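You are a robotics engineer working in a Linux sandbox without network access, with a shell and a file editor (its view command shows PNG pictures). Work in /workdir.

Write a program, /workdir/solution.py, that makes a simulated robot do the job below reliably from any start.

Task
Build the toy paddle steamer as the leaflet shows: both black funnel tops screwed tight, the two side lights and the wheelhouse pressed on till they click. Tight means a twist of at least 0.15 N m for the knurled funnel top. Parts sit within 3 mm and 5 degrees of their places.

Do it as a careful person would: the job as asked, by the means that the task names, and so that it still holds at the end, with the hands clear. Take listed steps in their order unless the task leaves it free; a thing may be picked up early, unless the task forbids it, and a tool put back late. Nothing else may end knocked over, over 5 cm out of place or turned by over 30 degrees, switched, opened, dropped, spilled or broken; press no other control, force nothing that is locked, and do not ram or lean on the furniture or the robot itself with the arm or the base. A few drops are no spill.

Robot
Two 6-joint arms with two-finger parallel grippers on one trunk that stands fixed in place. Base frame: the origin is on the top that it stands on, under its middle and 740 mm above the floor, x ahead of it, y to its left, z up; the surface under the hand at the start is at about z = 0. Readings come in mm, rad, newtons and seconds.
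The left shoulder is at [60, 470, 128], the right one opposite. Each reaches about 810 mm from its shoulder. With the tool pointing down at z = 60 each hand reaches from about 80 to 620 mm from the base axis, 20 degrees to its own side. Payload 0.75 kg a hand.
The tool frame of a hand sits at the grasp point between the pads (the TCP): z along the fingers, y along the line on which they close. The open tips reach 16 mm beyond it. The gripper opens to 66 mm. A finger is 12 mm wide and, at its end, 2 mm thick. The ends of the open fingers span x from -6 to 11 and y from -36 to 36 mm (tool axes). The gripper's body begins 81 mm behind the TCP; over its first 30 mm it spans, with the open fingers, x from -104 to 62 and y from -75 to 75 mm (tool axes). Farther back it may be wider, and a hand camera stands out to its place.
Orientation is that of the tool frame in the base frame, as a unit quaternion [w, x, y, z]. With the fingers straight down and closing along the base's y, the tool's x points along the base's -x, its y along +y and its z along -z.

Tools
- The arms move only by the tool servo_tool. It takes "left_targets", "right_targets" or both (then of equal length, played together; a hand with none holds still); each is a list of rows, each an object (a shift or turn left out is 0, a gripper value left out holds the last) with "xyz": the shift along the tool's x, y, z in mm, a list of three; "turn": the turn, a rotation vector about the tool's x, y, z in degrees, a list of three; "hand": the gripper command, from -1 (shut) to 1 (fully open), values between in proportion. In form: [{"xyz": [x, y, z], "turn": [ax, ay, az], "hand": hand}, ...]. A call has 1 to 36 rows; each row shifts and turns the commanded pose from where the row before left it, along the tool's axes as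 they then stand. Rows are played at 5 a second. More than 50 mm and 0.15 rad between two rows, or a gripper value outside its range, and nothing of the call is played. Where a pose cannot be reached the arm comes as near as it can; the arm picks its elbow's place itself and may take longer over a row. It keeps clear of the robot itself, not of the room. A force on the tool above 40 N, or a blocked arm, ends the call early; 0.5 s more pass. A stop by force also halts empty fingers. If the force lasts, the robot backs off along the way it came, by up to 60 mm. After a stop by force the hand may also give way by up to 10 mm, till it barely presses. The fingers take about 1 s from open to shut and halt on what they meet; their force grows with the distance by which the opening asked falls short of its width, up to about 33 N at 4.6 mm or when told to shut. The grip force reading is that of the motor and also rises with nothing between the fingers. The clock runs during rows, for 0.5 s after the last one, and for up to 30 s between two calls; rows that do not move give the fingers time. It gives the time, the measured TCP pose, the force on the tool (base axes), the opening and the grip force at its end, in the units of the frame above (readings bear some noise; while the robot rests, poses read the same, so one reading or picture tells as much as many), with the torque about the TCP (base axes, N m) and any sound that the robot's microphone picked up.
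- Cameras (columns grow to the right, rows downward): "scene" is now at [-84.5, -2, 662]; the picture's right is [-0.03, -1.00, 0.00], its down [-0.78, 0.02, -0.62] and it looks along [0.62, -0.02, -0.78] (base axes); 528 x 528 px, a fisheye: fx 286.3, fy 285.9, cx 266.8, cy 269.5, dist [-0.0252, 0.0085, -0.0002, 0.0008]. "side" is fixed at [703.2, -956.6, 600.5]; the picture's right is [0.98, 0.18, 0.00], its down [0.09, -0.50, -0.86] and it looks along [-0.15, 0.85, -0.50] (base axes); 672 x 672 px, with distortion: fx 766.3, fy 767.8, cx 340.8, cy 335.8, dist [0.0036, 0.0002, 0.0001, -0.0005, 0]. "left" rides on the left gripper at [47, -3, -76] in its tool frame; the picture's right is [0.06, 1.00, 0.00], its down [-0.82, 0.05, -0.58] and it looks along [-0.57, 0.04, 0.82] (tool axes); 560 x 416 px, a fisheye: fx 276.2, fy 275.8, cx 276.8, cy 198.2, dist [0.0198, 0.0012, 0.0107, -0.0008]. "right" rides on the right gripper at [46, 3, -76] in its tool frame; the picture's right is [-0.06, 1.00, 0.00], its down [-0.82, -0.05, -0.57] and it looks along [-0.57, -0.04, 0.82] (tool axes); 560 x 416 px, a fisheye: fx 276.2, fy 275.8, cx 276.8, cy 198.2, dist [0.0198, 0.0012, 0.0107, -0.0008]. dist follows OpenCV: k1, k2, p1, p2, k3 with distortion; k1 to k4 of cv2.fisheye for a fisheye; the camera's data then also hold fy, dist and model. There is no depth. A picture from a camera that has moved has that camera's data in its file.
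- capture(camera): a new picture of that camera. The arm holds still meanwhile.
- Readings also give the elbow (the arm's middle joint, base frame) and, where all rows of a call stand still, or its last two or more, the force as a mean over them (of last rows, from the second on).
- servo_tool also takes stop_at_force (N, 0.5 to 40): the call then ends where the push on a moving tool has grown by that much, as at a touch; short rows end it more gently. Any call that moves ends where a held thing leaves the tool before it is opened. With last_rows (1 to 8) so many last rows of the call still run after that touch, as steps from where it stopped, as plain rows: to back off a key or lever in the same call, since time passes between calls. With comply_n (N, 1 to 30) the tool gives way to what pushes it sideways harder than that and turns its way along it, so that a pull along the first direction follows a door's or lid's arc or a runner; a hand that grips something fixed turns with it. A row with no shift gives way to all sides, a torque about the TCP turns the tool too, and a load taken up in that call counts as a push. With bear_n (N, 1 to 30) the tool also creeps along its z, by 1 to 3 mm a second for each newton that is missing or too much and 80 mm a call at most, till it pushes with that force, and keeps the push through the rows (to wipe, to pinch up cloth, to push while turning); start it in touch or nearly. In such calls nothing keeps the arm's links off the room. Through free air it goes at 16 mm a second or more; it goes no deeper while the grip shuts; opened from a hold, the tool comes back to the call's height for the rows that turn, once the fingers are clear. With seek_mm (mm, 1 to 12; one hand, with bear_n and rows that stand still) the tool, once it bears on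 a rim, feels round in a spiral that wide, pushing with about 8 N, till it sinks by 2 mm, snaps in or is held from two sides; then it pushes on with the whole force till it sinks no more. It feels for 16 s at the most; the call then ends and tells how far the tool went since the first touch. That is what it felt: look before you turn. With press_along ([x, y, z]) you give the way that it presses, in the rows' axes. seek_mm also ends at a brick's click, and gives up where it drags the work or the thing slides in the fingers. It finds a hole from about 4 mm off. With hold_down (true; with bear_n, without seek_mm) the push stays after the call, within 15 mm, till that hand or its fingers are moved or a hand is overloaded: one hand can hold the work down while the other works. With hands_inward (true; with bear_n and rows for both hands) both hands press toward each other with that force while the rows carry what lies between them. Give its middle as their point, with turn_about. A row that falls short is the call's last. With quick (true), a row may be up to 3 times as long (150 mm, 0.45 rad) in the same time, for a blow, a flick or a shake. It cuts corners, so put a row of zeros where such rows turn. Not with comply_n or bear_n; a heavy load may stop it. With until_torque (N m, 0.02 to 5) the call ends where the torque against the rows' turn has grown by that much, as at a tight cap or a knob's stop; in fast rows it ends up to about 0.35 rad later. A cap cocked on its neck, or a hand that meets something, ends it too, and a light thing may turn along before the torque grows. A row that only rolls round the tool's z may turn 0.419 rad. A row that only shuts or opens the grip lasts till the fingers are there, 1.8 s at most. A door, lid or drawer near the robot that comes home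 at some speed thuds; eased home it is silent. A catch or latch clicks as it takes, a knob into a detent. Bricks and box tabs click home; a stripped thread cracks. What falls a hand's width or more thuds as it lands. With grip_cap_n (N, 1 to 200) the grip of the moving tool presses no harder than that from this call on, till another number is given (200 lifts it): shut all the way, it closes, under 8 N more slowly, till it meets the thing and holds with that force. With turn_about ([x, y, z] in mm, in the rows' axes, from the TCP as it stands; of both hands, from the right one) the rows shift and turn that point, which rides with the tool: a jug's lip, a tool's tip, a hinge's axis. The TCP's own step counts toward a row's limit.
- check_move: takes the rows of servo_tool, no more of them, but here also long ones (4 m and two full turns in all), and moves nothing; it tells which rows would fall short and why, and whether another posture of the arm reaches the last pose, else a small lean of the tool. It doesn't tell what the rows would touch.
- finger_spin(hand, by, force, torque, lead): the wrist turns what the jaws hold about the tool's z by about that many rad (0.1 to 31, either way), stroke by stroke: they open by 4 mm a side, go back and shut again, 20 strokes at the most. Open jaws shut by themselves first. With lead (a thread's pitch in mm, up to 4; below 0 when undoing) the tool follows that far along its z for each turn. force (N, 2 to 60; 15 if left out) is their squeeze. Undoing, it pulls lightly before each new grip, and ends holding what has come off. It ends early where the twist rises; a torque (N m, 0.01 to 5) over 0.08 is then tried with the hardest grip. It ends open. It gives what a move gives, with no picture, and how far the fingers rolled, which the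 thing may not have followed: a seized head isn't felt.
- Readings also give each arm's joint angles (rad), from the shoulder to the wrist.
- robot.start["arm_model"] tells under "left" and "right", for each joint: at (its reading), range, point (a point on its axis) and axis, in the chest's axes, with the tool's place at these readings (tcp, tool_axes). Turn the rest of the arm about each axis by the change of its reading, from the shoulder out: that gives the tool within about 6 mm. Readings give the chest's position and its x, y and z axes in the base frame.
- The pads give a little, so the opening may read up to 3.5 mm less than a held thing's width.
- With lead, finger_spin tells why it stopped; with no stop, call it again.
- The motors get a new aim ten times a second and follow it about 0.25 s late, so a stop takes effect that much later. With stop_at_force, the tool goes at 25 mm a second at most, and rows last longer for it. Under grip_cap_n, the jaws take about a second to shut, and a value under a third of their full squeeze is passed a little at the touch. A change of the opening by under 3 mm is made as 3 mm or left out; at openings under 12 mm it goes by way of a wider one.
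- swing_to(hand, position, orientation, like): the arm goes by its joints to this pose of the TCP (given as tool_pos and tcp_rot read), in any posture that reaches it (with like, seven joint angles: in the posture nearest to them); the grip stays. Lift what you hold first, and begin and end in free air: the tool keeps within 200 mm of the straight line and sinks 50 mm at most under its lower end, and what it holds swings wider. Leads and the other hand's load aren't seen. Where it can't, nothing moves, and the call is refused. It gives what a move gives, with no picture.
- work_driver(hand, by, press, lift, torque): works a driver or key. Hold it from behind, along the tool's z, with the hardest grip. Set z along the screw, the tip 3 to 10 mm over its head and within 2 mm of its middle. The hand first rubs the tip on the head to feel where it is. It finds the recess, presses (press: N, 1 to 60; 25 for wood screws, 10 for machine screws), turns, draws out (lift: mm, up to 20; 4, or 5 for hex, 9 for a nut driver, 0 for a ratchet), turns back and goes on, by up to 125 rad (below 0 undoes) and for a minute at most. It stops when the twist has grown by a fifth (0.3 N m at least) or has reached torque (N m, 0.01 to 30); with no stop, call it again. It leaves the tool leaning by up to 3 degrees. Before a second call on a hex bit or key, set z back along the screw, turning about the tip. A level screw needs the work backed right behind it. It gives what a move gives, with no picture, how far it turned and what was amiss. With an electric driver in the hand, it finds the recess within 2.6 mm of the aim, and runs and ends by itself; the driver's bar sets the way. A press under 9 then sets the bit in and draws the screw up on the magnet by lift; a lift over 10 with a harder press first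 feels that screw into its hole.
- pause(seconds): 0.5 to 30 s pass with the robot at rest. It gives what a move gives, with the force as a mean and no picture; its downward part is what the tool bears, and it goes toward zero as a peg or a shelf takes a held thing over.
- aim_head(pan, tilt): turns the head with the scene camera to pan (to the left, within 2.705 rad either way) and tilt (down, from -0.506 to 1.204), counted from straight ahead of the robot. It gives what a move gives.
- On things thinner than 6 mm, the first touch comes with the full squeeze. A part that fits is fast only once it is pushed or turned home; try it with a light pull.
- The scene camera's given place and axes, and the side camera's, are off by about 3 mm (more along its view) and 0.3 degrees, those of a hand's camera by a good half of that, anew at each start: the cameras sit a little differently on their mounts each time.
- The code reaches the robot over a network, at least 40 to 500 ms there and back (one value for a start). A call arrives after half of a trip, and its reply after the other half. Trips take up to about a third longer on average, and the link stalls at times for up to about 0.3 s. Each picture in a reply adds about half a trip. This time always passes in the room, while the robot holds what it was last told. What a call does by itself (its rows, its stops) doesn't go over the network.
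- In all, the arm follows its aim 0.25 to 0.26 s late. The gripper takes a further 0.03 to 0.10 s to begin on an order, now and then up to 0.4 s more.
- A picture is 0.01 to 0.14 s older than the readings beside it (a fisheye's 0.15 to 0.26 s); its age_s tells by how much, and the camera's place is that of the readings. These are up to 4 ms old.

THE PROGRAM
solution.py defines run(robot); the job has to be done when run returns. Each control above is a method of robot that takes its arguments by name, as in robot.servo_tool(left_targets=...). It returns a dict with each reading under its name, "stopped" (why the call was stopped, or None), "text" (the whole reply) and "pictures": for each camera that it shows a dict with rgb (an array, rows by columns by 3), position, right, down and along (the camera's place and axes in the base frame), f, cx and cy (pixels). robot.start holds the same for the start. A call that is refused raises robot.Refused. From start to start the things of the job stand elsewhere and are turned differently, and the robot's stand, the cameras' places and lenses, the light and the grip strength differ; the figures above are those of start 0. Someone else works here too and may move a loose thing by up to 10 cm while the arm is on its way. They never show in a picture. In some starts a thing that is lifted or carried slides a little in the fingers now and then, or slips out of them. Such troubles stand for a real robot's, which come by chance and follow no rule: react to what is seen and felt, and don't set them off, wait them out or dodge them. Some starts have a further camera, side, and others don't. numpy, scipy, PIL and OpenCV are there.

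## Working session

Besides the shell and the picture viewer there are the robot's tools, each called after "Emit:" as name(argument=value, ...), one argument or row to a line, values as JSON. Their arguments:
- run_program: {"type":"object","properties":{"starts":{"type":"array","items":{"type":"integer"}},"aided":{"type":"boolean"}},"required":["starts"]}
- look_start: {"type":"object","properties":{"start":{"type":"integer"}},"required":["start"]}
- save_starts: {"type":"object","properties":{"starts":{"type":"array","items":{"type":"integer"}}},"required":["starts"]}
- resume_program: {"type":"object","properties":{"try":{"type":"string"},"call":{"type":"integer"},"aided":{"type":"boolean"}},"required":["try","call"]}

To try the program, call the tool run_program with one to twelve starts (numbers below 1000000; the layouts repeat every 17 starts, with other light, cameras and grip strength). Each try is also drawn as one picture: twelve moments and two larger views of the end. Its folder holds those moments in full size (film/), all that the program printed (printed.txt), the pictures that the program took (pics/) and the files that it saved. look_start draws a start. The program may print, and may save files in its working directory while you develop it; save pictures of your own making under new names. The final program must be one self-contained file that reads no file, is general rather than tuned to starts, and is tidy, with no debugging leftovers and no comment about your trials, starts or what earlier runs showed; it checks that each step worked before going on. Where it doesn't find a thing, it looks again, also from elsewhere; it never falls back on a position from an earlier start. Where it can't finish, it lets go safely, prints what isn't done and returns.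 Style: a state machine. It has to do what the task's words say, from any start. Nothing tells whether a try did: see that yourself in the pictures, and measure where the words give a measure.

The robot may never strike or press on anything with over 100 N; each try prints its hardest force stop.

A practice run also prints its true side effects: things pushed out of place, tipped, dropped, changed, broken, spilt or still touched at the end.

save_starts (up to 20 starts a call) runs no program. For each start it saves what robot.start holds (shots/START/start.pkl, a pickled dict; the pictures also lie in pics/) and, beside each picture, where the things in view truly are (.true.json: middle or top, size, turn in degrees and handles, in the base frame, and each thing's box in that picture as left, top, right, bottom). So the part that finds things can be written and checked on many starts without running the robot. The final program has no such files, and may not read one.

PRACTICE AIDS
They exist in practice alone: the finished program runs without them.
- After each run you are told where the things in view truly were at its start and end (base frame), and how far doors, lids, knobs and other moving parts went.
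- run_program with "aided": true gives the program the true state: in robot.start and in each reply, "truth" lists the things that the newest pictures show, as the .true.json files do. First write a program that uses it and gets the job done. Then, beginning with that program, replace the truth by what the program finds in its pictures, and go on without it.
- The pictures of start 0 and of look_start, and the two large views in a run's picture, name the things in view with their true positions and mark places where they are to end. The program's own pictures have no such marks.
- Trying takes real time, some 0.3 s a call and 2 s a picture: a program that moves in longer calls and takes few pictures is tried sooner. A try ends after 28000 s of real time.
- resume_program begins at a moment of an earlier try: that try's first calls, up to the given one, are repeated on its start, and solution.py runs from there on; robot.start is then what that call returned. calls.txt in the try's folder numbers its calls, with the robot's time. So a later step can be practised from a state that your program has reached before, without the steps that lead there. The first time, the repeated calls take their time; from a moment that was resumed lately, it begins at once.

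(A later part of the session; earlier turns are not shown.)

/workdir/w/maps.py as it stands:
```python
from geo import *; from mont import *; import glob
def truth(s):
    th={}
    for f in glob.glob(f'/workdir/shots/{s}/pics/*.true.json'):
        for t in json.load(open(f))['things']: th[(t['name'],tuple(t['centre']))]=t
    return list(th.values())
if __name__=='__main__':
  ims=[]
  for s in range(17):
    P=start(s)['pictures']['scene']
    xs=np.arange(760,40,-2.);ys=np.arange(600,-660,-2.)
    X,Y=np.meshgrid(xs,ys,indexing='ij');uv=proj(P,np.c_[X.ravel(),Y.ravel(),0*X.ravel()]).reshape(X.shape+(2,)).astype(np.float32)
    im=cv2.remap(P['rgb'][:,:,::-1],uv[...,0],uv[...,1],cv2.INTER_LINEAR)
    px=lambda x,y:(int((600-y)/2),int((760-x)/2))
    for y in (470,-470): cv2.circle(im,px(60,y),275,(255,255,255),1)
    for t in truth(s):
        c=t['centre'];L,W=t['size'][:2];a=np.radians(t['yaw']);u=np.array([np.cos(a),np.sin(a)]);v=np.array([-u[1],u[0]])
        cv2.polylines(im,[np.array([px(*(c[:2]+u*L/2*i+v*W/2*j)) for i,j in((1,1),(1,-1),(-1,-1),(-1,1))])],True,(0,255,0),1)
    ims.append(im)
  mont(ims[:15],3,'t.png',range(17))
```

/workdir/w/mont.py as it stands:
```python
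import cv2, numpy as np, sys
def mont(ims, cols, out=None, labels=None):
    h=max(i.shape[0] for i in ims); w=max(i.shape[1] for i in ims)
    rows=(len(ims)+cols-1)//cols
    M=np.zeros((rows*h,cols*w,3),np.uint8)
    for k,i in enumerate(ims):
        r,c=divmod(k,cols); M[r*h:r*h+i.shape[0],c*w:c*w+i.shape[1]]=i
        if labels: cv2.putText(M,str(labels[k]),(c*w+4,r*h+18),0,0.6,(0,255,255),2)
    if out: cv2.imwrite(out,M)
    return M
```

```bash
cd /workdir; cat src/c_shape.py src/d_edges.py
```

```text
# ---------------------------------------------------------------------------
# Solids: what a ray meets, which edges a camera can see, how near a point is
# ---------------------------------------------------------------------------

def circle(x, y, z, radius, spacing=2.0):
    """Points, tangents and outward directions round a level circle."""
    count = int(np.clip(2 * np.pi * radius / spacing, 12, 48))
    a = np.arange(count) * 2 * np.pi / count
    out = np.c_[np.cos(a), np.sin(a), np.zeros(count)]
    return out * radius + [x, y, z], np.cross(UP, out), out


def edge_rows(points, tangent, face_a, face_b, crease):
    """One row for each edge point; a crease also shows with both faces in view."""
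    columns = [np.broadcast_to(v, points.shape) for v in (points, tangent, face_a, face_b)]
    return np.hstack(columns + [np.full((len(points), 1), float(crease))])


def facing_edges(rows, eye):
    sight = eye - rows[:, :3]
    a = (sight * rows[:, 6:9]).sum(1) > 0
    b = (sight * rows[:, 9:12]).sum(1) > 0
    return (a != b) | (a & b & (rows[:, 12] > 0))


class Block:
    """A convex solid; spots (x, y, radius, paint) are holes or marks on its top."""

    def __init__(self, corners, paint, spots=(), spacing=4.0, margin=0.0):
        self.corners = corners = np.array(corners, float)
        self.paint, self.spots = paint, spots
        skin = ConvexHull(corners)
        planes = np.unique(skin.equations.round(6) + 0.0, axis=0)
        self.normals, self.offsets = planes[:, :3], margin - planes[:, 3]
        self.centre = (corners.min(0) + corners.max(0)) / 2
        self.radius = np.linalg.norm(corners - self.centre, axis=1).max() + 2 * margin
        rows = []
        for facet, others in enumerate(skin.neighbors):
            for k, other in enumerate(others):
                a, b = skin.equations[[facet, other], :3]
                if other > facet and a @ b < 0.99999:
                    start, end = corners[np.delete(skin.simplices[facet], k)]
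                    points = start + np.outer(spread(norm(end - start), spacing), end - start)
                    rows.append(edge_rows(points, unit(end - start), a, b, max(a[2], b[2]) > 0.99))
        for x, y, radius, _ in spots:
            rows.append(edge_rows(*circle(x, y, corners[:, 2].max(), radius)[:2], UP, UP, True))
        self.rows = np.vstack(rows)

    def edges(self, eye):
        return self.rows[:, :6], facing_edges(self.rows, eye)

    def distance(self, points):
        return (points @ self.normals.T - self.offsets).max(1)

    def meet(self, eye, rays):
        slope = rays @ self.normals.T
        depth = (self.offsets - self.normals @ eye) / np.where(slope == 0, 1e-12, slope)
        entering = np.where(slope < 0, depth, -np.inf)
        near, rise = entering.max(1), self.normals[entering.argmax(1), 2]
        far = np.where(slope >= 0, depth, np.inf).min(1)
        paint = np.full(len(rays), self.paint)
        where = eye[:2] + near[:, None] * rays[:, :2]
        for x, y, radius, spot in self.spots:
            paint[(np.hypot(where[:, 0] - x, where[:, 1] - y) < radius) & (rise > 0.99)] = spot
        return np.where((near < far) & (near > 0), near, np.inf), paint, rise


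class Lathe:
    """An upright solid of revolution; its profile lists (radius, z, paint) from below."""

    def __init__(self, profile, x=0.0, y=0.0, spacing=2.0):
        self.axis = np.array([x, y, 0.0])
        table = np.array(profile, float)
        self.start, self.end = table[:-1, :2], table[1:, :2]
        self.paints = table[1:, 2].astype(int)
        self.run = unit(self.end - self.start)
        self.length = np.linalg.norm(self.end - self.start, axis=1)
        self.normal = np.c_[self.run[:, 1], -self.run[:, 0]]
        self.low, self.high = table[:, 1].min(), table[:, 1].max()
        self.width = table[:, 0].max()
        self.centre = np.array([x, y, (self.low + self.high) / 2])
        self.radius = np.hypot(self.width, (self.high - self.low) / 2)
        rows = []
        for i in range(1, len(self.start)):
            points, tangents, out = circle(x, y, self.start[i, 1], self.start[i, 0], spacing)
            a, b = (out * n[0] + UP * n[1] for n in self.normal[i - 1:i + 1])
            sharp = self.normal[i - 1] @ self.normal[i] < 0.3
            rows.append(edge_rows(points, tangents, a, b, sharp or self.paints[i - 1] != self.paints[i]))
        self.rows = np.vstack(rows)
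        walls = [(i, s) for i in np.flatnonzero(self.normal[:, 0] > 0.2) for s in spread(self.length[i], spacing)]
        self.wall = np.array([i for i, _ in walls])
        self.wall_points = np.array([self.start[i] + s * (self.end[i] - self.start[i]) for i, s in walls])

    def edges(self, eye):
        local = eye - self.axis
        (r, z), (a, b) = self.wall_points.T, self.normal[self.wall].T
        cosine = (a * r - b * (local[2] - z)) / (a * max(norm(local[:2]), 1e-6))
        found, seen = [self.rows[:, :6]], [facing_edges(self.rows, eye)]
        for side in (-1, 1):
            angle = heading(local) + side * np.arccos(np.clip(cosine, -1, 1))
            out = np.c_[np.cos(angle), np.sin(angle), np.zeros(len(r))]
            run = self.run[self.wall]
            found.append(np.hstack([self.axis + out * r[:, None] + np.outer(z, UP),
                                    out * run[:, :1] + UP * run[:, 1:]]))
            seen.append(np.abs(cosine) < 0.95)
        return np.vstack(found), np.concatenate(seen)

    def distance(self, points):
        out = np.hypot(points[:, 0] - self.axis[0], points[:, 1] - self.axis[1]) - self.width
        over = np.maximum(points[:, 2] - self.high, self.low - points[:, 2])
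        return np.where((out > 0) & (over > 0), np.hypot(out, over), np.maximum(out, over))

    def meet(self, eye, rays):
        o = eye - self.axis
        a, b = self.normal.T
        level = (self.normal * self.start).sum(1) - b * o[2]
        dz = rays[:, 2:]
        qa = a * a * (rays[:, :2] ** 2).sum(1, keepdims=True) - (b * dz) ** 2
        qb = a * a * (rays[:, :2] @ o[:2])[:, None] + level * b * dz
        square = qb * qb - qa * (a * a * (o[:2] @ o[:2]) - level ** 2)
        root = np.sqrt(np.where(np.abs(a) < 1e-6, 0, np.where(square < 0, np.nan, square)))
        qa = np.where(qa == 0, 1e-12, qa)
        depth = np.stack([(-qb - root) / qa, (-qb + root) / qa])
        dr = np.hypot(o[0] + depth * rays[:, :1], o[1] + depth * rays[:, 1:2]) - self.start[:, 0]
        dh = o[2] + depth * dz - self.start[:, 1]
        along = dr * self.run[:, 0] + dh * self.run[:, 1]
        good = (along >= 0) & (along <= self.length) & (np.abs(dr * a + dh * b) < 0.01) & (depth > 0)
        depth = np.where(good, depth, np.inf).min(0)
        face = depth.argmin(1)
        return depth.min(1), self.paints[face], b[face]


class Shape:
    """Solids that move together, with a ball that holds them all."""

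    def __init__(self, *solids):
        self.solids = solids
        self.points = np.vstack([solid.rows[:, :3] for solid in solids])
        self.low, self.high = self.points.min(0), self.points.max(0)
        self.centre = (self.low + self.high) / 2
        self.radius = np.linalg.norm(self.points - self.centre, axis=1).max() + 4


def prism(outline, low, high, paint, *spots, **options):
    return Block([(x, y, z) for x, y in outline for z in (low, high)], paint, spots, **options)


def box(xs, ys, zs, paint, **options):
    return prism([(x, y) for x in xs for y in ys], *zs, paint, **options)


def rod(radius, low, high, paint, x=0.0, y=0.0, spacing=2.0):
    return Lathe([(0, low, paint), (radius, low, paint), (radius, high, paint), (0, high, paint)], x, y, spacing)


def mirrored(half):
    return [(x, side * y) for x, y in half for side in (-1, 1)]


def rounded(back, front, width, radius):
    arc = [(radius * (1 - np.cos(a)), width - radius * (1 - np.sin(a))) for a in np.linspace(0, np.pi / 2, 4)]
    return mirrored([(back + x, y) for x, y in arc] + [(front - x, y) for x, y in arc])


class Hits:
    """What each ray from the eye meets first: the table or one of the (shape, pose) pairs."""

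    def __init__(self, placed, eye, rays):
        depth = -eye[2] / np.minimum(rays[:, 2], -1e-9)
        table = on_table(eye + depth[:, None] * rays)
        self.depth = np.where(table, depth, np.inf)
        self.paint = np.where(table, WOOD, ANY)
        self.rise = table * 1.0
        self.body = np.full(len(rays), -1)
        self.solid = np.full(len(rays), -1)
        for index, (shape, T) in enumerate(placed):
            local_eye, local_rays = (eye - T[:3, 3]) @ T[:3, :3], rays @ T[:3, :3]
            for number, solid in enumerate(shape.solids if self.near(shape, local_eye, local_rays).size else ()):
                near = self.near(solid, local_eye, local_rays)
                if near.size:
                    depth, paint, rise = solid.meet(local_eye, local_rays[near])
                    first = depth < self.depth[near]
                    hit = near[first]
                    self.depth[hit], self.paint[hit], self.rise[hit] = depth[first], paint[first], rise[first] * T[2, 2]
                    self.body[hit], self.solid[hit] = index, number

    @staticmethod
    def near(ball, eye, rays):
        offset = ball.centre - eye
        return np.flatnonzero(offset @ offset - np.maximum(rays @ offset, 0) ** 2 < ball.radius ** 2 + 1)


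def gaps(placed, centres, radii, most=30.0):
    """How far each ball is from the nearest of the (shape, pose) pairs, up to a most."""
    points = centres.reshape(-1, 3)
    radii = np.broadcast_to(radii, centres.shape[:-1]).ravel()
    gap = np.full(len(points), most)
    for shape, T in placed:
        offset = points - apply(T, shape.centre)
        near = np.flatnonzero(np.einsum("ij,ij->i", offset, offset) < (shape.radius + radii + most) ** 2)
        local = (points[near] - T[:3, 3]) @ T[:3, :3]
        close = np.maximum(shape.low - local, local - shape.high).max(1) < radii[near] + most
        near, local = near[close], local[close]
        for solid in shape.solids if near.size else ():
            gap[near] = np.minimum(gap[near], solid.distance(local) - radii[near])
    return gap.reshape(centres.shape[:-1])


# ---------------------------------------------------------------------------
# Edges: where a model says they are, and where the picture has them
# ---------------------------------------------------------------------------

class Outline:
    """The visible edge points of one placed shape, with the paint on either side."""

    def __init__(self, picture, camera, placed, index, spacing=2.5, side=1.6):
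        shape, T = placed[index]
        self.picture = picture
        eye = camera[:3, 3]
        found = [solid.edges(apply(inverse(T), eye)) for solid in shape.solids]
        rows = np.vstack([rows[seen] for rows, seen in found])
        owner = np.concatenate([np.full(seen.sum(), n) for n, (_, seen) in enumerate(found)])
        self.points, self.tangents = rows[:, :3], rows[:, 3:]
        self.move(inverse(camera) @ T)
        keep = np.flatnonzero(picture.inside(self.pixels))
        direction = heading(self.across[keep]) % np.pi // 0.8
        cells = (self.pixels[keep] // spacing) @ [4, 4000] + direction
        keep = keep[np.unique(cells, return_index=True)[1]] if spacing > 3 else keep
        pixels, across = self.pixels[keep], self.across[keep]
        probes = picture.rays(np.vstack([pixels - side * across, pixels + side * across]))
        hits = Hits(placed, eye, probes @ camera[:3, :3].T)
        depth, paint, rise, body, solid = (
            v.reshape(2, -1) for v in (hits.depth, hits.paint, hits.rise, hits.body, hits.solid))
        own = (body == index) & (solid == owner[keep])
        distance = np.linalg.norm(self.seen_at[keep], axis=1)
        hidden = (depth < distance - np.where(own, 12, 2.5)).any(0) | (paint == UNSEEN).any(0)
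        shaded = own.all(0) & (np.abs(rise[0] - rise[1]) > 0.7) & (paint[0] > UNSEEN)
        useful = own.any(0) & ~hidden & ((paint[0] != paint[1]) | shaded) & (paint.max(0) > UNSEEN)
        cells = (pixels // spacing) @ [256, 256000] + paint.T @ [1, 16]
        chosen = np.flatnonzero(useful)[np.unique(cells[useful], return_index=True)[1]]
        self.rows = keep[chosen]
        self.points, self.tangents = self.points[self.rows], self.tangents[self.rows]
        self.paint, self.own = paint[:, chosen], body[:, chosen] == index
        self.step = np.where(self.paint[0] == self.paint[1], np.sign(rise[1] - rise[0])[chosen], 0)
        self.move(inverse(camera) @ T)

    def __len__(self):
        return len(self.points)

    def move(self, in_camera):
        """Projects the points anew, for another pose of the shape in the camera's frame."""
        self.seen_at = apply(in_camera, self.points)
        self.pixels = self.picture.project(self.seen_at)
        run = self.picture.project(self.seen_at + 0.1 * self.tangents @ in_camera[:3, :3].T) - self.pixels
        self.across = unit(run[:, ::-1] * [1, -1])

    def slopes(self):
        """Pixels across each edge for one mm along each axis of the camera."""
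        moved = self.picture.project(self.seen_at + 0.01 * np.eye(3)[:, None])
        return ((moved - self.pixels) * self.across).sum(2).T * 100

    def agreement(self, pixels, side):
        """How well the paints on both sides fit, for edges at pixels (..., point, 2)."""
        at = [pixels - side * self.across, pixels + side * self.across]
        fit = 1.0
        for a, b in ((0, 1), (1, 0)):
            match = self.picture.matches(self.paint[a], at[a])
            unlike = 1 - self.picture.matches(self.paint[b], at[a])
            known = self.paint[a] > UNSEEN
            other = np.where(self.own[a] | (self.paint[a] == self.paint[b]), match, np.maximum(match, 0.4 * unlike))
            fit = fit * np.where(known, other, np.where(self.paint[a] == HOLE, 0.6 + 0.4 * unlike, unlike))
        return fit

    def measure(self, reach):
        """Offsets of the picture's edges along the normals, and how sure each is."""
        steps = np.arange(-reach - 1.5, reach + 1.6, 0.5)
        line = self.pixels + steps[:, None, None] * self.across
        run = self.across[:, ::-1] * [0.8, -0.8]
        strip = sum(self.picture.colours(line + k * run) for k in (-1, 0, 1)) / 3
        change = strip[2:] - strip[:-2]
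        strength = np.linalg.norm(change, axis=2) / np.sqrt(np.abs(strip[1:-1].max(2)) + 0.15)
        darker_hole = (self.paint[0] == HOLE) * 1.0 - (self.paint[1] == HOLE)
        wanted = np.where(np.maximum(*self.paint) == WHITE, self.step + darker_hole, self.step)
        before, middle, after = strength[:-2], strength[1:-1], strength[2:]
        peak = (middle > before) & (middle >= after) & (change[1:-1].sum(2) * wanted >= 0)
        offsets = steps[2:-2, None] + 0.25 * (before - after) / np.minimum(before - 2 * middle + after, -1e-9)
        sure = peak * middle ** 2 / (middle ** 2 + 0.06 ** 2) * self.agreement(line[2:-2], 2.0)
        best = (sure * np.exp(-0.5 * (steps[2:-2, None] / reach) ** 2)).argmax(0)
        column = np.arange(len(self))
        sure = sure[best, column]
        return np.where(sure > 0.15, offsets[best, column], 0), np.where(sure > 0.15, sure, 0)
```

```bash
cd /workdir; cat src/e_parts.py src/f_belief.py
```

```text
# ---------------------------------------------------------------------------
# The toy's parts (x toward the bow, z up), how they rest and how to hold them
# ---------------------------------------------------------------------------

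DOWN = turn(1, np.pi)
SPINS = turn(2, rad(np.arange(0, 360, 15)))
HALF_TURNS = turn(2, np.array([0, np.pi]))
NO_TURN = np.eye(4)[None]
PAD_MIDDLE = 3.0


class Kind:
    """A sort of thing: its shape, the patches of paint that give it away, and its grips.

    A patch is {paint: (x, z, area)}. A pinch is (x, z, width, dislike); depth is how far
    along the fingers it lies. Rough is how far the shape may be from the real one.
    """

    def __init__(self, shape, patches, pinches=(), depth=13, spins=None, rests=(), rough=0.15):
        self.shape, self.patches, self.rough = shape, patches, rough
        self.large = bool(shape.radius > 65)
        self.round = spins is None and bool(pinches)
        self.same = SPINS if self.round else NO_TURN
        self.rests = [raised(T, -apply(T, shape.points)[:, 2].min()) for T in rests or [np.eye(4)]]
        self.depth = depth
        if pinches:
            spins = NO_TURN if spins is None else spins
            tilts = rad(np.arange(-140, 141, 10) if self.round else np.arange(-60, 61, 10))
            pinch, spin, tilt = grid(np.arange(len(pinches)), np.arange(len(spins)), tilts)
            x, z, self.widths, self.dislikes = np.array(pinches, float)[pinch].T
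            self.grips = (pose(np.c_[x, 0 * x, z]) @ spins[spin] @ turn(1, -tilt) @ DOWN
                          @ pose((-PAD_MIDDLE, 0, -depth)))
        cells = shape.points // 9
        self.probes = shape.points[np.unique(cells, axis=0, return_index=True)[1]]


UPRIGHT, LYING, INVERTED = np.eye(4), turn(1, np.pi / 2), turn(1, np.pi)
ROD_X, ROD_TOP = 28, 134.5
ROD_HOLES = [(-ROD_X, 0, 4.9, HOLE), (ROD_X, 0, 4.9, HOLE)]
BOILER_HOLE = (0, 0, 14.7, HOLE)


def hull_shape():
    plan = np.array(mirrored([(-88, 50), (75, 50), (95, 48), (117, 42.7), (140, 33.1), (156, 23.3),
                              (165, 16.3), (174.8, 0)]))
    inset = np.c_[np.where(plan[:, 0] > 150, 1, -1 * (plan[:, 0] < 0)), np.sign(plan[:, 1])]
    solids = [prism(plan, 20.4, 33, BLUE, BOILER_HOLE, (57, 40, 9.3, RED), (57, -40, 9.3, GREEN)),
              prism(plan - inset, 0, 30, RED)]
    for side in (-1, 1):
        fork = (side * 28.4, side * 41.6)
        solids += [box((-143, -88), fork, (8.2, 22), RED), box((-143, -134.5), fork, (22, 32.5), RED),
                   box((-123, -88), fork, (22, 32.5), RED), rod(3.1, 33, 42, WHITE, 57, side * 40),
                   Lathe([(0, 33, WHITE), (4.55, 33, WHITE), (4.55, 123, WHITE), (4, 124, WHITE),
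                          (4, ROD_TOP - 1, WHITE), (3, ROD_TOP, WHITE), (0, ROD_TOP, WHITE)], side * ROD_X, 0, 3)]
    return Shape(*solids)


def deck_shape():
    plan = mirrored([(-82.2, 29.2), (110, 29.2), (124, 27.9), (135, 23.8), (147, 16.6), (154, 9.8), (158.8, 0)])
    socket = Lathe([(0, 8, TAN), (7.6, 8, TAN), (7.6, 27.4, TAN), (4.3, 27.4, TAN), (0, 27.4, HOLE)], 139.3)
    return Shape(prism(plan, 0, 8, TAN, BOILER_HOLE, *ROD_HOLES), socket,
                 rod(3, 8, 15.7, TAN, -69), rod(3, 8, 15.7, TAN, 108))


def tray_shape(x, y, *fittings):
    walls = [box((12 - x, x - 12), (side * y, side * (y - 3)), (1, 13.1), TEAL, spacing=7) for side in (-1, 1)]
    walls += [box((side * x, side * (x - 3)), (12 - y, y - 12), (1, 13.1), TEAL, spacing=7) for side in (-1, 1)]
    return Shape(prism(rounded(-x, x, y, 12), 0, 4, TEAL, spacing=7), *walls, *fittings)


def lathe(*profile, spacing=2.0):
    return Shape(Lathe(profile, spacing=spacing))


def flat_pinches(places, middle, z, width):
    return [(x, z, width, ((x - middle) / 45) ** 2) for x in places]


def light_kind(paint):
    shape = lathe((0, 0, HOLE), (3.5, 0, HOLE), (7.9, 0, paint), (7.9, 15, paint), (5.8, 21.7, paint),
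                  (0, 22.8, paint), spacing=1.5)
    return Kind(shape, {paint: (0, 11, 300)}, [(0, 10, 16, 0)], rests=[UPRIGHT, LYING])


def figure_kind(paint, cap):
    shape = lathe((0, 0, paint), (9.25, 0, paint), (9.25, 14.4, paint), (7.2, 24, paint), (8, 26.5, SKIN),
                  (8, 32, SKIN), (8.4, 32.1, WHITE), (cap, 37.5, WHITE), (0, 37.5, WHITE))
    return Kind(shape, {paint: (0, 11, 280)}, [(0, 13, 18.5, 0), (0, 33, 16.5, 1.5)], rests=[UPRIGHT, LYING])


def mast_shape():
    pole = Lathe([(0, 0, WHITE), (4, 0, WHITE), (4, 45.5, WHITE), (8.8, 45.5, BLUE), (8.8, 57.7, BLUE),
                  (4, 57.7, BLUE), (4, 99, WHITE), (3, 100, WHITE), (0, 100, WHITE)])
    flag = [(x, y, z) for x, z in ((-3, 78), (-3, 96), (-28, 87)) for y in (-0.5, 0.5)]
    return Shape(pole, Block(flag, RED, spacing=2))


HULL = Kind(hull_shape(), {BLUE: (30, 32, 20000)})
BOILER = Kind(lathe((0, 0, GREY), (13.8, 0, GREY), (13.8, 35.5, GREY), (10.8, 41, GREY), (6.1, 41, GREY),
                    (0, 41, ORANGE)), {ORANGE: (0, 41, 115), GREY: (0, 21, 950)}, [(0, 31, 28, 0)], rests=[UPRIGHT, LYING])
WHEEL = Kind(Shape(rod(23.2, -24.7, 24.7, YELLOW, spacing=3), rod(4.1, 24.7, 41, WHITE), rod(4.1, -41, -24.7, WHITE)),
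             {YELLOW: (0, 0, 2200)}, [(0, 0, 46, 0)], depth=3, rests=[LYING], rough=0.3)
DECK = Kind(deck_shape(), {TAN: (35, 7, 11000)}, flat_pinches(range(-60, 106, 15), 35, 3.5, 58.4), 15, HALF_TURNS)
CABIN = Kind(Shape(prism(rounded(-46.2, 88.1, 23.2, 6), 0, 34, WHITE, BOILER_HOLE, *ROD_HOLES)),
             {WHITE: (23, 25, 6500)}, flat_pinches(range(-30, 76, 15), 25, 22, 46.4), 13, HALF_TURNS)
ROOF = Kind(Shape(prism(rounded(-52, 94.1, 28, 7.7), 0, 7.2, BLUE, *ROD_HOLES), rod(3.8, 7.2, 17.3, BLUE, 72)),
            {BLUE: (21, 6, 7500)}, flat_pinches(range(-30, 76, 15), 21, 3.0, 56), 15, HALF_TURNS)
FUNNEL = Kind(lathe((0, 0, HOLE), (5, 0, HOLE), (11.8, 0, YELLOW), (11.8, 39, YELLOW), (10.8, 40, YELLOW),
                    (5, 40, YELLOW), (0, 40, HOLE)),
              {YELLOW: (0, 20, 800)}, [(0, 24, 23.6, 0)], rests=[UPRIGHT, LYING])
TOP = Kind(lathe((0, 0, BLACK), (14.25, 0, BLACK), (14.25, 14.5, BLACK), (13.2, 15.5, BLACK), (0, 15.5, BLACK)),
           {BLACK: (0, 8, 720)}, [(0, 8, 28.5, 0)], rests=[UPRIGHT, LYING])
HOUSE = Kind(lathe((0, 0, PALE), (16.4, 0, PALE), (16.4, 11.7, PALE), (16.4, 21.6, BLACK), (16.4, 24.2, PALE),
                   (17.4, 24.2, RED), (17.4, 25.4, RED), (8.3, 29, RED), (0, 29.8, RED)),
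             {RED: (0, 27, 780)}, [(0, 12, 32.8, 0)], rests=[UPRIGHT, LYING])
RING = Kind(lathe(*[(12.7 + 4.5 * np.sin(a), 4.5 - 4.5 * np.cos(a), ORANGE) for a in np.linspace(0, 2 * np.pi, 17)]),
            {ORANGE: (0, 4.5, 650)}, [(0, 3.5, 34, 0)], depth=15)
MAST = Kind(mast_shape(), {BLUE: (0, 52, 250)}, [(0, 51, 17.6, 0), (0, 70, 8, 1.5)], spins=SPINS)
SMALL_TRAY = Kind(tray_shape(130.3, 100.2, rod(9, 4, 24, TEAL, -92, 60)), {TEAL: (0, 5, 42000)}, rough=3)
BIG_TRAY = Kind(tray_shape(145, 133.2), {TEAL: (0, 5, 50000)}, rough=3)
EASEL = Kind(Shape(box((0, 188), (-210, 210), (0, 2), PALE, spacing=8),
                   Block([(x + t, y, z) for x, z in ((188, 0), (44, 260)) for t in (0, 3) for y in (-210, 210)],
                         PALE, spacing=8)), {PALE: (70, 2, 55000)}, rough=3)
BIN = Kind(Shape(prism(rounded(-131, 131, 96, 25), 0, 66, BLUE, spacing=8)), {BLUE: (0, 30, 35000)}, rough=5)
FURNITURE = (SMALL_TRAY, BIG_TRAY, EASEL, BIN)

THINGS = {
    "hull": HULL, "big tray": BIG_TRAY, "small tray": SMALL_TRAY, "easel": EASEL, "first bin": BIN, "second bin": BIN,
    "boiler": BOILER, "paddle wheel": WHEEL, "deck": DECK, "cabin": CABIN, "roof": ROOF,
    "green light": light_kind(GREEN), "red light": light_kind(RED), "aft funnel": FUNNEL, "fore funnel": FUNNEL,
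    "aft top": TOP, "fore top": TOP, "wheelhouse": HOUSE, "sailor": figure_kind(GREEN, 6.6),
    "captain": figure_kind(BLUE, 8.3), "life ring": RING, "mast": MAST,
}


# ---------------------------------------------------------------------------
# Belief: one Kalman filter over the arms' errors, the cameras and all things
# ---------------------------------------------------------------------------

class Belief:
    """The joint uncertainty of all frames; each frame keeps its own best guess."""

    def __init__(self):
        self.frames = []
        self.cov = np.zeros((0, 0))

    def enrol(self, frame):
        self.frames.append(frame)
        self.cov = np.pad(self.cov, (0, 6))
        return slice(len(self.cov) - 6, len(self.cov))

    def relative(self, thing, camera):
        """How the errors move a thing, about its own origin, in a camera's axes."""
        about = twist_map(thing.pose()[:3, 3], camera.pose()[:3, :3])
        return np.linalg.solve(about, thing.slope() - camera.slope())

    def learn(self, slope, noise, weight, pull):
        """Takes in a measurement of slope @ errors, given as information matrix and vector.

        A large correction leaves a little doubt behind, as the slopes hold only nearby.
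        """
        shared = self.cov @ slope.T
        gain = shared @ np.linalg.inv(np.eye(len(slope)) + weight @ (slope @ shared + noise))
        self.cov -= gain @ weight @ shared.T
        self.cov = (self.cov + self.cov.T) / 2
        change = gain @ pull
        self.cov += np.diag((0.06 * change) ** 2)
        for frame in self.frames:
            frame.nudge(change[frame.span])


class Frame:
    """An uncertain pose, relative to a parent frame or to the robot's base."""

    def __init__(self, belief, parent=None, local=np.eye(4), sigma=0.0):
        self.belief, self.span = belief, belief.enrol(self)
        self.put(parent, local, sigma)

    def put(self, parent, local, sigma, axes=np.eye(3)):
        self.parent, self.local = parent, local
        self.belief.cov[self.span] = self.belief.cov[:, self.span] = 0
        self.loosen(sigma, axes)

    def loosen(self, sigma, axes=np.eye(3)):
        root = twist_map(np.zeros(3), axes) * sigma
        self.belief.cov[self.span, self.span] += root @ root.T

    def pose(self):
        return self.local if self.parent is None else self.parent.pose() @ self.local

    def slope(self):
        """How the errors move this frame, as a twist about the base origin."""
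        above = np.eye(4) if self.parent is None else self.parent.pose()
        slope = np.zeros((6, len(self.belief.cov))) if self.parent is None else self.parent.slope()
        slope[:, self.span] = self.own_slope(above)
        return slope

    def own_slope(self, above):
        return twist_map(apply(above, self.local[:3, 3]), above[:3, :3])

    def nudge(self, change):
        self.local = nudged(self.local, change)


class Thing(Frame):
    def __init__(self, belief, name, kind):
        super().__init__(belief)
        self.name, self.kind = name, kind
        self.found = False

    def placed(self):
        return self.kind.shape, self.pose()


def sigmas(shift, angle):
    return np.r_[np.broadcast_to(shift, 3), np.broadcast_to(angle, 3)].astype(float)
```

```bash
cd /workdir; cat src/g_arm.py src/i_world.py
```

```text
# ---------------------------------------------------------------------------
# The arms: kinematics, bulk, and what is known of their errors
# ---------------------------------------------------------------------------

UPPER_ARM, FOREARM, HAND = np.array([59.5, 0, 300]), 300.0, 199.8
LOWEST = np.array([-2.2, -1.7, 0.45, -2.9, 0.3, -2.9])
HIGHEST = np.array([2.2, 1.17, 2.9, 2.9, 2.08, 2.9])
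STIFFNESS = np.array([43, 265, 227, 10.4, 90, 10.4]) * 1000
WANDER = sigmas(0.5, 0.0018)
FULL_OPENING = 66.0


def chain(q):
    """The frames of the six joints and of the tool, from the shoulder."""
    frames, T = [], np.eye(4)
    links = [(0, 0, 0), (0, 0, 0), UPPER_ARM, (0, 0, FOREARM), (0, 0, 0), (0, 0, 0)]
    for joint, (axis, link) in enumerate(zip((2, 1, 1, 2, 1, 2), links)):
        T = T @ pose(link) @ turn(axis, q[..., joint])
        frames.append(T)
    return frames + [T @ pose((0, 0, HAND))]


def joint_twists(frames):
    """Each joint's motion as a twist about the origin, one column for each."""
    axes = np.array([T[:3, axis] for T, axis in zip(frames, (2, 1, 1, 2, 1, 2))])
    return np.hstack([np.cross([T[:3, 3] for T in frames[:6]], axes), axes]).T


def solve(T):
    """Joint angles for tool poses given from the shoulder; the elbow is straight where they are too far."""
    wrist = T[..., :3, 3] - HAND * T[..., :3, 2]
    upper, crook = norm(UPPER_ARM), np.arctan2(UPPER_ARM[0], UPPER_ARM[2])
    bend = np.arccos(np.clip(((wrist ** 2).sum(-1) - upper ** 2 - FOREARM ** 2) / (2 * upper * FOREARM), -1, 1))
    swivel = heading(wrist)
    shoulder = (np.arctan2(np.hypot(wrist[..., 0], wrist[..., 1]), wrist[..., 2]) - crook
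                - np.arctan2(FOREARM * np.sin(bend), upper + FOREARM * np.cos(bend)))
    M = turn(1, -shoulder - bend - crook) @ turn(2, -swivel) @ T
    return np.stack([swivel, shoulder, bend + crook, np.arctan2(M[..., 1, 2], M[..., 0, 2]),
                     np.arccos(np.clip(M[..., 2, 2], -1, 1)), np.arctan2(M[..., 2, 1], -M[..., 2, 0])], -1)


# A finger's sections: (z, least x, most x, inner y, outer y), with y counted from the opening.
FINGER = np.array([(16, -1.6, 8.6, 0, 0.1), (-14, -12.7, 14.2, 3.1, 14.5), (-40, -22.3, 19.1, 5.7, 27),
                   (-46, -27.5, 27, 6.6, 28.5), (-81, -22, 25, 8, 28.5)])
HAND_BOXES = [((-25, 22), (-75, 75), (-108, -81)), ((-38, 18), (-30, 30), (-170, -87)),
              ((-22, 22), (-32, 32), (-222, -170)), ((-114, -61), (-23, 23), (-139, -93)),
              ((-65, -35), (-12, 12), (-135, -112)), ((42, 62), (-10, 10), (-94, -74)),
              ((20, 50), (-10, 10), (-110, -88))]


def finger_blocks(side, opening, tip_paint, margin):
    corners = [[(x, side * (y + opening / 2), row[0]) for x in row[1:3] for y in row[3:]] for row in FINGER]
    return [Block(corners[0] + corners[1], tip_paint, margin=margin, spacing=1),
            Block(corners[1] + corners[2], UNSEEN, margin=margin, spacing=20),
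            Block(corners[2] + corners[3] + corners[4], UNSEEN, margin=2 * margin, spacing=20)]


def hand_balls():
    """Balls (x, y, z, radius, side) that cover the hand; a side of +1 or -1 moves with that finger."""
    balls = []
    for z in (15.4, 11, 5, -2, -10, -19, -29, -40, -52, -68):
        low, high, inner, outer = (np.interp(-z, -FINGER[:, 0], FINGER[:, k]) for k in range(1, 5))
        radius = max(1, (outer - inner) / 2)
        for x in np.linspace(low + radius, high - radius, 2 if z > 6 else 3):
            balls += [(x, side * (inner + radius), z - max(0, z + radius - 16), radius, side) for side in (-1, 1)]
    for spans in HAND_BOXES:
        half = min(14, *((high - low) / 2 for low, high in spans))
        steps = [np.linspace(low + half, high - half, int((high - low) / (1.7 * half) + 0.3)) for low, high in spans]
        balls += [(*centre, 1.2 * half, 0) for centre in zip(*grid(*steps))]
    return np.array(balls)


BALLS = hand_balls()
PALM = Shape(*(box(*spans, UNSEEN, spacing=30) for spans in HAND_BOXES))
FINGERS = {side: Shape(*finger_blocks(side, 0, UNSEEN, 0.6)) for side in (-1, 1)}
OPEN_FINGERS = Shape(*finger_blocks(-1, FULL_OPENING, BLACK, 0), *finger_blocks(1, FULL_OPENING, BLACK, 0))
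LINK = Shape(rod(36, -30, 320, UNSEEN, spacing=30))
LINK_BALLS = np.outer(np.linspace(0, 300, 9), UP)
UPPER_LINK = turn(1, np.arctan2(UPPER_ARM[0], UPPER_ARM[2]))


def hand_centres(opening):
    """The balls' centres in the tool's frame, for one opening or for many."""
    return BALLS[:, :3] + np.multiply.outer(opening, np.outer(BALLS[:, 4], [0, 0.5, 0]))


class Joints(Frame):
    """The tool's pose from the shoulder: joint angles as read, plus unknown offsets."""

    def __init__(self, belief, base):
        super().__init__(belief, base, sigma=np.array([0.025, 0.025, 0.03, 0.05, 0.05, 0.05]))
        self.read, self.offset = np.zeros(6), np.zeros(6)

    def own_slope(self, above):
        return joint_twists([above @ T for T in chain(self.read + self.offset)])

    def nudge(self, change):
        self.offset = self.offset + change
        self.local = chain(self.read + self.offset)[6]


class Arm:
    """Where an arm, its tool and its camera truly are; angles are counted as the motors read them."""

    def __init__(self, belief, name, start):
        self.name, self.side = name, 1 if name == "left" else -1
        self.shoulder = pose((60, 470 * self.side, 128))
        self.base = Frame(belief, None, self.shoulder, sigmas(5, 0.01))
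        self.joints = Joints(belief, self.base)
        self.tool = Frame(belief, self.joints, sigma=WANDER)
        mount = inverse(self.read_pose(start)) @ camera_pose(start["pictures"][name])
        self.camera = Frame(belief, self.tool, mount, sigmas(2, 0.005))
        self.mount = mount
        self.held, self.calibrated = None, False
        self.note(start)

    def read_pose(self, reply):
        w, x, y, z = reply[self.name + "_tcp_rot"]
        return pose(reply[self.name + "_tool_pos"], Rotation.from_quat([x, y, z, w]).as_matrix())

    def note(self, reply):
        self.width = reply[self.name + "_width"]
        self.note_pose(self.read_pose(reply))

    def note_pose(self, read_pose):
        """Takes a new reading; what the arm's model misses is forgotten as the posture changes."""
        q = solve(inverse(self.shoulder) @ read_pose)
        kept = np.exp(-(norm(q - self.joints.read) / 0.5) ** 1.3)
        self.joints.read = q
        self.joints.nudge(0)
        tool, cov = self.tool, self.tool.belief.cov
        tool.local = nudged(np.eye(4), kept * difference(tool.local, np.eye(4)))
        cov[tool.span] *= kept
        cov[:, tool.span] *= kept
        tool.loosen(WANDER * np.sqrt(1 - kept ** 2))

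    @property
    def q(self):
        return self.joints.read

    def angles(self, T):
        """The readings at which the tool truly has these poses."""
        return solve(inverse(self.base.local) @ T @ inverse(self.tool.local)) - self.joints.offset

    def frames(self, q):
        """The true frames of the upper arm, the forearm and the tool at these readings."""
        frames = chain(q + self.joints.offset)
        return [self.base.local @ T for T in (frames[1] @ UPPER_LINK, frames[2], frames[6] @ self.tool.local)]

    def reaches(self, q):
        return ((q > LOWEST) & (q < HIGHEST)).all(-1) & (q[..., 2] + self.joints.offset[2] > 0.4)

    def placed(self):
        upper, fore, tool = self.frames(self.q)
        return [(LINK, upper), (LINK, fore), (PALM, tool)] + [
            (shape, tool @ pose((0, side * self.width / 2, 0))) for side, shape in FINGERS.items()]


# ---------------------------------------------------------------------------
# The world as the robot knows it
# ---------------------------------------------------------------------------

class World:
    def __init__(self, start):
        self.belief = Belief()
        self.arms = [Arm(self.belief, name, start) for name in ("left", "right")]
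        self.head = Frame(self.belief, sigma=sigmas(3.5, 0.006))
        self.things = {name: Thing(self.belief, name, kind) for name, kind in THINGS.items()}
        self.hull = self.things["hull"]
        self.gains = {}

    def other(self, arm):
        return self.arms[self.arms[0] is arm]

    def known(self, *left_out):
        return [thing for thing in self.things.values() if thing.found and thing not in left_out]

    def placed(self, *left_out):
        return [thing.placed() for thing in self.known(*left_out)]

    def arm_shapes(self):
        return [pair for arm in self.arms for pair in arm.placed()]

    def floor(self, place):
        """The height of the table, tray or boat on which something at this place would lie."""
        below = [thing.placed() for thing in self.known()
                 if thing.kind in (SMALL_TRAY, BIG_TRAY, HULL) or thing.parent is self.hull]
        rays = unit(np.array([(x, y, -1000.0) for x in (-7, 0, 7) for y in (-7, 0, 7)]))
        return np.median(1000 - np.minimum(Hits(below, np.r_[place[:2], 1000], rays).depth, 1000))

    def view(self, name, data):
        """Takes in a picture from the head's camera or a hand's."""
        picture = Picture(data)
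        arm = next((arm for arm in self.arms if arm.name == name), None)
        if arm:
            arm.note_pose(picture.read_pose @ inverse(arm.mount))
            camera = arm.camera
        else:
            camera = self.head
            camera.put(None, picture.read_pose, sigmas(3.5, 0.006))
        self.gains[name] = picture.balance(camera.pose(), self.gains.get(name, np.ones(3)))
        view = View(self, camera, picture)
        if arm and not arm.calibrated and arm.width > FULL_OPENING - 0.5:
            view.calibrate(arm)
        return view
```

```bash
cd /workdir; cat src/h_see.py; cat w/core.py w/s3.py
```

```text
# ---------------------------------------------------------------------------
# Seeing: fitting the things' shapes to a picture
# ---------------------------------------------------------------------------

GOOD_FIT = 0.36
FEWEST_EDGES = 12


class Fit:
    """The pose near a guess at which one of the placed shapes best fits a picture.

    Twists are about the shape's origin, in the camera's axes; cov says how far to search.
    """

    def __init__(self, picture, camera, placed, index, cov, prior=None):
        self.picture, self.camera, self.placed, self.index = picture, camera, list(placed), index
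        self.shape, T = placed[index]
        self.guess = inverse(camera) @ T
        self.twist, self.score, self.count = np.zeros(6), 0.0, 0
        self.outline = self.trace(2.5)
        blur = self.blur(self.outline, cov) if len(self.outline) >= FEWEST_EDGES else 0
        if blur > 1.5:
            self.search(cov)
            self.outline = self.trace(2.5)
        if len(self.outline) >= FEWEST_EDGES:
            self.refine(cov if prior is None else prior, min(blur, self.size() / 4))

    def pose(self):
        return self.camera @ nudged(self.guess, self.twist)

    def trace(self, spacing):
        self.placed[self.index] = self.shape, self.pose()
        return Outline(self.picture, self.camera, self.placed, self.index, spacing)

    def size(self):
        return np.sqrt(self.outline.pixels.var(0).sum())

    def slopes(self, outline):
        slopes = outline.slopes()
        return np.hstack([slopes, np.cross(outline.seen_at - self.guess[:3, 3] - self.twist[:3], slopes)])

    def blur(self, outline, cov):
        """How many pixels the edges may be off."""
        slopes = self.slopes(outline)
        return np.sqrt(np.percentile(((slopes @ cov) * slopes).sum(1), 80))

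    def search(self, cov):
        """Narrows a cloud of poses down to those that have the right paints beside the edges."""
        random = np.random.default_rng(0)
        size = self.size()
        outline = self.trace(size / 6) if size > 20 else self.outline
        weight, mean = np.linalg.inv(cov), np.zeros(6)
        for _ in range(9 if len(outline) else 0):
            blur = self.blur(outline, cov)
            if blur < 0.9:
                break
            count = int(np.clip(100 + 900 * blur / size, 150, 900))
            twists = mean + random.standard_normal((count, 6)) @ np.linalg.cholesky(cov).T
            pixels = self.picture.project(apply(nudged(self.guess, twists), outline.points))
            side = max(1.8, min(0.6 * blur, 0.25 * size, 9))
            score = outline.agreement(pixels, side).mean(1) - 0.002 * ((twists @ weight) * twists).sum(1)
            best = twists[np.argsort(score)[-14:]]
            mean, cov = best.mean(0), np.cov(best.T) + 0.06 * cov
        self.twist = mean

    def refine(self, cov, blur):
        """Draws the outline onto the picture's edges, allowing for a shape that looks a little fat or thin."""
        prior = np.pad(np.linalg.inv(cov), (0, 1))
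        prior[6, 6] = 0.3 ** -2
        state = np.r_[self.twist, 0]
        for reach in [reach for reach in (10, 7, 5) if reach < blur] + [4, 3, 2, 2]:
            outline = self.outline
            offsets, sure = outline.measure(reach)
            slopes = np.c_[self.slopes(outline), outline.own[0] * 1.0 - outline.own[1]]
            wanted = offsets + slopes[:, :6] @ state[:6]
            for _ in range(2):
                misfit = wanted - slopes @ state
                weighted = slopes.T * sure / (1 + (misfit / (0.45 * reach)) ** 2) ** 2 / max(0.7, reach / 5) ** 2
                weight, pull = weighted @ slopes, weighted @ wanted
                state = np.linalg.solve(weight + prior, pull)
            self.twist = state[:6]
            outline.move(nudged(self.guess, self.twist))
        self.misfit, self.sure = wanted - slopes @ state, sure
        self.score, self.count = float(np.mean(sure * np.exp(-0.5 * self.misfit ** 2))), len(outline)
        fat = weight[:6, 6] / (weight[6, 6] + prior[6, 6])
        self.weight, self.pull = weight[:6, :6] - np.outer(fat, weight[6, :6]), pull[:6] - fat * pull[6]

    @property
    def good(self):
        return self.score > GOOD_FIT + 2.5 / max(self.count, 1)


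class View:
    """A picture, the frame of the camera that took it, and what can be learnt from the two."""

    def __init__(self, world, camera, picture):
        self.world, self.camera, self.picture = world, camera, picture
        self.fits = {}

    def scene(self, thing):
        """The thing first, then all that may hide it or lie behind it."""
        return [thing.placed()] + self.world.placed(thing) + self.world.arm_shapes()

    def size(self, thing):
        """Roughly how many pixels across a thing shows; 0 if it is out of view."""
        points = apply(inverse(self.camera.pose()) @ thing.pose(), thing.kind.probes)
        pixels = self.picture.project(points)
        pixels = pixels[self.picture.inside(pixels)]
        return np.sqrt(pixels.var(0).sum()) if len(pixels) > 3 else 0

    def learn(self, frame, placed, rough, cov=None):
        """Fits the first placed shape, which rides on the frame, and learns from it if the fit is good."""
        belief = self.world.belief
        slope = belief.relative(frame, self.camera)
        rough += norm(frame.pose()[:3, 3] - self.camera.pose()[:3, 3]) / 2000
        noise = np.diag(sigmas(rough, rough / max(placed[0][0].radius, 40)) ** 2)
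        prior = slope @ belief.cov @ slope.T + noise
        fit = Fit(self.picture, self.camera.pose(), placed, 0, 2 * prior if cov is None else cov, prior)
        if fit.good:
            belief.learn(slope, noise, fit.weight, fit.pull)
        return fit

    def follow(self, thing, cov=None):
        self.fits[thing] = self.learn(thing, self.scene(thing), thing.kind.rough, cov)
        return self.fits[thing].good

    def calibrate(self, arm):
        """Finds how the camera sits on its mount, from the open fingers."""
        arm.calibrated = self.learn(arm.tool, [(OPEN_FINGERS, arm.tool.pose())], 0.1).good

    def follow_all(self, things):
        sizes = {thing: self.size(thing) for thing in things if thing.found}
        for thing in sorted(sizes, key=lambda thing: (thing.kind in FURNITURE, -sizes[thing])):
            if sizes[thing] > 7:
                self.follow(thing)

    def lost(self):
        """Whether most of what should show is missed, so that the camera is not where it is believed to be."""
        things = [thing for thing in self.fits if thing.kind not in FURNITURE]
        return sum(map(self.missed, things)) > max(1, sum(map(self.saw, things)))

    def reconsider(self, thing):
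        """Turns a thing end for end if it fits the picture better that way."""
        T = thing.pose()
        if not self.saw(thing) or thing.kind.round and abs(T[2, 2]) > 0.5 or thing.kind in (WHEEL, FUNNEL, MAST):
            return False
        pivots = [apply(T, thing.kind.shape.centre)] + [T[:3, 3]] * thing.kind.large
        up = UP if thing.kind.round else T[:3, 2]
        fits = [self.try_pose(thing, pose(p, rot(np.pi * up)) @ pose(-p) @ T, 1.5) for p in pivots]
        best = max(fits, key=lambda fit: fit.score)
        if best.good and best.score > self.try_pose(thing, T, 1.5).score + 0.04:
            self.adopt(thing, best.pose())
            return True
        return False

    def saw(self, thing):
        return thing in self.fits and self.fits[thing].good

    def missed(self, thing):
        """Whether a thing should have shown well, but is not where it is believed to be."""
        return thing in self.fits and self.fits[thing].count > 30 and not self.fits[thing].good

    def blobs(self, paint):
        """Patches of a paint that nothing known accounts for, as (pixel count, rays), the largest first."""
        mask = cv2.morphologyEx(np.uint8(self.picture.match[paint] > 0.5), cv2.MORPH_OPEN, np.ones((2, 2), np.uint8))
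        _, labels, stats, _ = cv2.connectedComponentsWithStats(mask)
        for label in np.argsort(-stats[1:, 4])[:25] + 1:
            v, u = np.nonzero(labels == label)
            if len(u) < 12:
                break
            sample = np.random.default_rng(0).choice(len(u), min(len(u), 150), replace=False)
            pixels = np.c_[u, v][sample]
            camera = self.camera.pose()
            rays = self.picture.rays(pixels) @ camera[:3, :3].T
            hits = Hits(self.world.placed() + self.world.arm_shapes(), camera[:3, 3], rays)
            known = np.isin(hits.paint, (paint, UNSEEN, HOLE, PALE)) | ~self.picture.inside(pixels, 0)
            if known.mean() < 0.6 and rays[~known, 2].max() < -0.25:
                yield len(u) * (1 - known.mean()), rays[~known]

    def guesses(self, kind, paint, count, rays):
        """Poses in which a kind of thing would make such a patch."""
        eye = self.camera.pose()[:3, 3]
        x, z, usual_area = kind.patches[paint]
        for rest in kind.rests:
            height, floor = apply(rest, (x, 0, z))[2], 0
            for _ in range(3):
                points = eye + rays * ((floor + height - eye[2]) / rays[:, 2:])
                middle = points.mean(0)
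                floor = self.world.floor(middle)
            area = count * (norm(middle - eye) / self.picture.focal[0]) ** 2
            if not (0.25 < area / usual_area < 2.4 and on_table(middle)):
                continue
            along = heading(np.linalg.svd(points - middle, full_matrices=False)[2][0])
            turns = 1 if kind.round and abs(rest[2, 2]) > 0.5 else 2 if kind.large else 8
            for yaw in [0] if kind in FURNITURE else along + np.arange(turns) * 2 * np.pi / turns:
                T = turn(2, yaw) @ rest
                yield pose(middle - apply(T, (x, 0, z))) @ T

    def try_pose(self, thing, T, shift):
        """Fits a thing that lies somewhere near a pose."""
        to_camera = twist_map(np.zeros(3), self.camera.pose()[:3, :3].T)
        root = to_camera * resting_sigmas(thing.kind, T, shift)
        placed = [(thing.kind.shape, T)] + self.world.placed(thing) + self.world.arm_shapes()
        return Fit(self.picture, self.camera.pose(), placed, 0, root @ root.T)

    def adopt(self, thing, T):
        """Takes a thing to rest at about this pose, and fits it there."""
        thing.put(None, T, resting_sigmas(thing.kind, T, 50))
        root = twist_map(np.zeros(3), self.camera.pose()[:3, :3].T) * sigmas(0.3, 0.003)
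        thing.found = self.follow(thing, root @ root.T)

    def discover(self, things):
        """Looks for things whose places are not known, the large ones first."""
        for large in (True, False):
            for paint in PAINTS:
                wanted = [thing for thing in things if paint in thing.kind.patches and thing.kind.large == large]
                for count, rays in self.blobs(paint) if any(not thing.found for thing in wanted) else ():
                    kinds = {thing.kind: thing for thing in reversed(wanted) if not thing.found}
                    fits = [(self.try_pose(thing, T, 2 + 0.1 * kind.shape.radius), thing)
                            for kind, thing in kinds.items() for T in self.guesses(kind, paint, count, rays)]
                    fits = [(fit, thing) for fit, thing in fits if self.convincing(fit, thing, rays)]
                    if fits:
                        fit, thing = max(fits, key=lambda pair: pair[0].score)
                        self.adopt(thing, fit.pose())

    def convincing(self, fit, thing, rays):
        """Whether a fit is good, covers the patch, and leaves the thing outside all others."""
        T = fit.pose()
        if not fit.good or (Hits([(fit.shape, T)], fit.camera[:3, 3], rays).body == 0).mean() < 0.7:
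            return False
        if thing.kind in FURNITURE:
            return True
        room = gaps(self.world.placed(thing), apply(T, thing.kind.probes), 0).min()
        return room > -4 and (thing.kind.large or fit.score > 0.42 + 4 / fit.count)


def resting_sigmas(kind, T, shift):
    """How far a thing that rests on a floor may be from a guess."""
    yaw = 0.001 if kind.round and abs(T[2, 2]) > 0.7 else 0.12 if kind.large else 0.3
    if kind in (DECK, ROOF):
        return sigmas((shift, shift, 5), (0.06, 0.06, yaw))
    if kind.round:
        return sigmas((shift, shift, 0.6), (0.02, 0.02, yaw))
    return sigmas((shift, shift, 0.3), (0.003, 0.003, yaw))
import glob,os
for _f in sorted(glob.glob('/workdir/src/[a-z]_*.py')):
    exec(compile(open(_f).read(),os.path.basename(_f),'exec'))
np.set_printoptions(precision=2,suppress=True,linewidth=200)
def draw(view,k=2,fits=None):
    im=cv2.resize((np.clip(view.picture.rgb,0,1)[:,:,::-1]*255).astype(np.uint8),None,fx=k,fy=k,interpolation=cv2.INTER_CUBIC)
    for th,f in (fits or view.fits).items():
        if not f.count: continue
        for p,dd,ww in zip(f.outline.pixels,f.misfit,f.sure):
            cv2.circle(im,tuple(int(round(v*k+(k-1)/2)) for v in p),1,(0,0,255) if ww==0 else (0,255,0) if abs(dd)<.8 else (255,0,255),-1)
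        p=f.outline.pixels.mean(0)*k
        cv2.putText(im,f'{th.name[:9]} {f.score:.2f}',(int(p[0])+8,int(p[1])),0,.45,(0,255,255) if f.good else (0,0,255),1,cv2.LINE_AA)
    return im
from core import *
import pickle,time,sys
from maps import truth
from mont import mont
s=int(sys.argv[1])
L=pickle.load(open(f'../runs/004_start{s}/log.pkl','rb'));w=World(L[0][2]);ims=[];ms=[];tt=0;n=0
for l in L:
    if l[0]=='capture' and l[1]['camera']=='scene' or l[0]=='start':
        v=w.view('scene',l[2]['pictures']['scene']);v.discover([w.things[n] for n in('hull','big tray','small tray','easel')])
    elif l[0]!='capture':
        for a in w.arms: a.note(l[2])
for l in L[1:]:
    if l[0]!='capture':
        for a in w.arms: a.note(l[2])
        continue
    c=l[1]['camera']
    if c=='scene': continue
    t=time.time();v=w.view(c,l[2]['pictures'][c]);t1=time.time()
    v.follow_all([t for t in w.known() if t.kind not in(EASEL,BIN)]);t2=time.time()
    v.discover([t for t in w.things.values() if not t.found and t.kind not in(EASEL,BIN)])
    for th in list(v.fits):
        if th.kind not in FURNITURE+(HULL,) and v.size(th)>9 and v.reconsider(th): print('FLIP',n,th.name)
    if v.lost(): print('LOST',n)
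    ms+=[(n,t.name) for t in v.fits if v.missed(t) and t.kind not in FURNITURE]
    tt+=time.time()-t
    if len(sys.argv)>2 and c=="left":print(n,w.arms[0].q,w.arms[0].joints.offset*1000,np.sqrt(np.diag(w.belief.cov))[w.arms[0].joints.span]*1000,'%.2f %.2f %.2f'%(t1-t,t2-t1,time.time()-t2),w.gains[c],' '.join(f'{th.name[:7]}:{f.score:.2f}{"" if f.good else "!"}' for th,f in v.fits.items() if f.count))
    ims.append(draw(v));n+=1
for th in w.known():
    T=th.pose();c=apply(T,th.kind.shape.centre);t=min(truth(s),key=lambda t:np.linalg.norm(c-t['centre']))
    if th.kind not in FURNITURE+(HOUSE,MAST) and (np.linalg.norm(c-t['centre'])>4 or abs(np.degrees(np.arccos(T[2,2]))-t['tilt'])>2): print(th.name,(c-t['centre']).round(1),round(np.degrees(np.arccos(T[2,2])),1),t['tilt'],end=' | ')
print([t.name for t in w.things.values() if not t.found])
pickle.dump(ims,open('/tmp/ims.pkl','wb'));mont(ims[:4],2,'t.png')
print(ms,tt)
```

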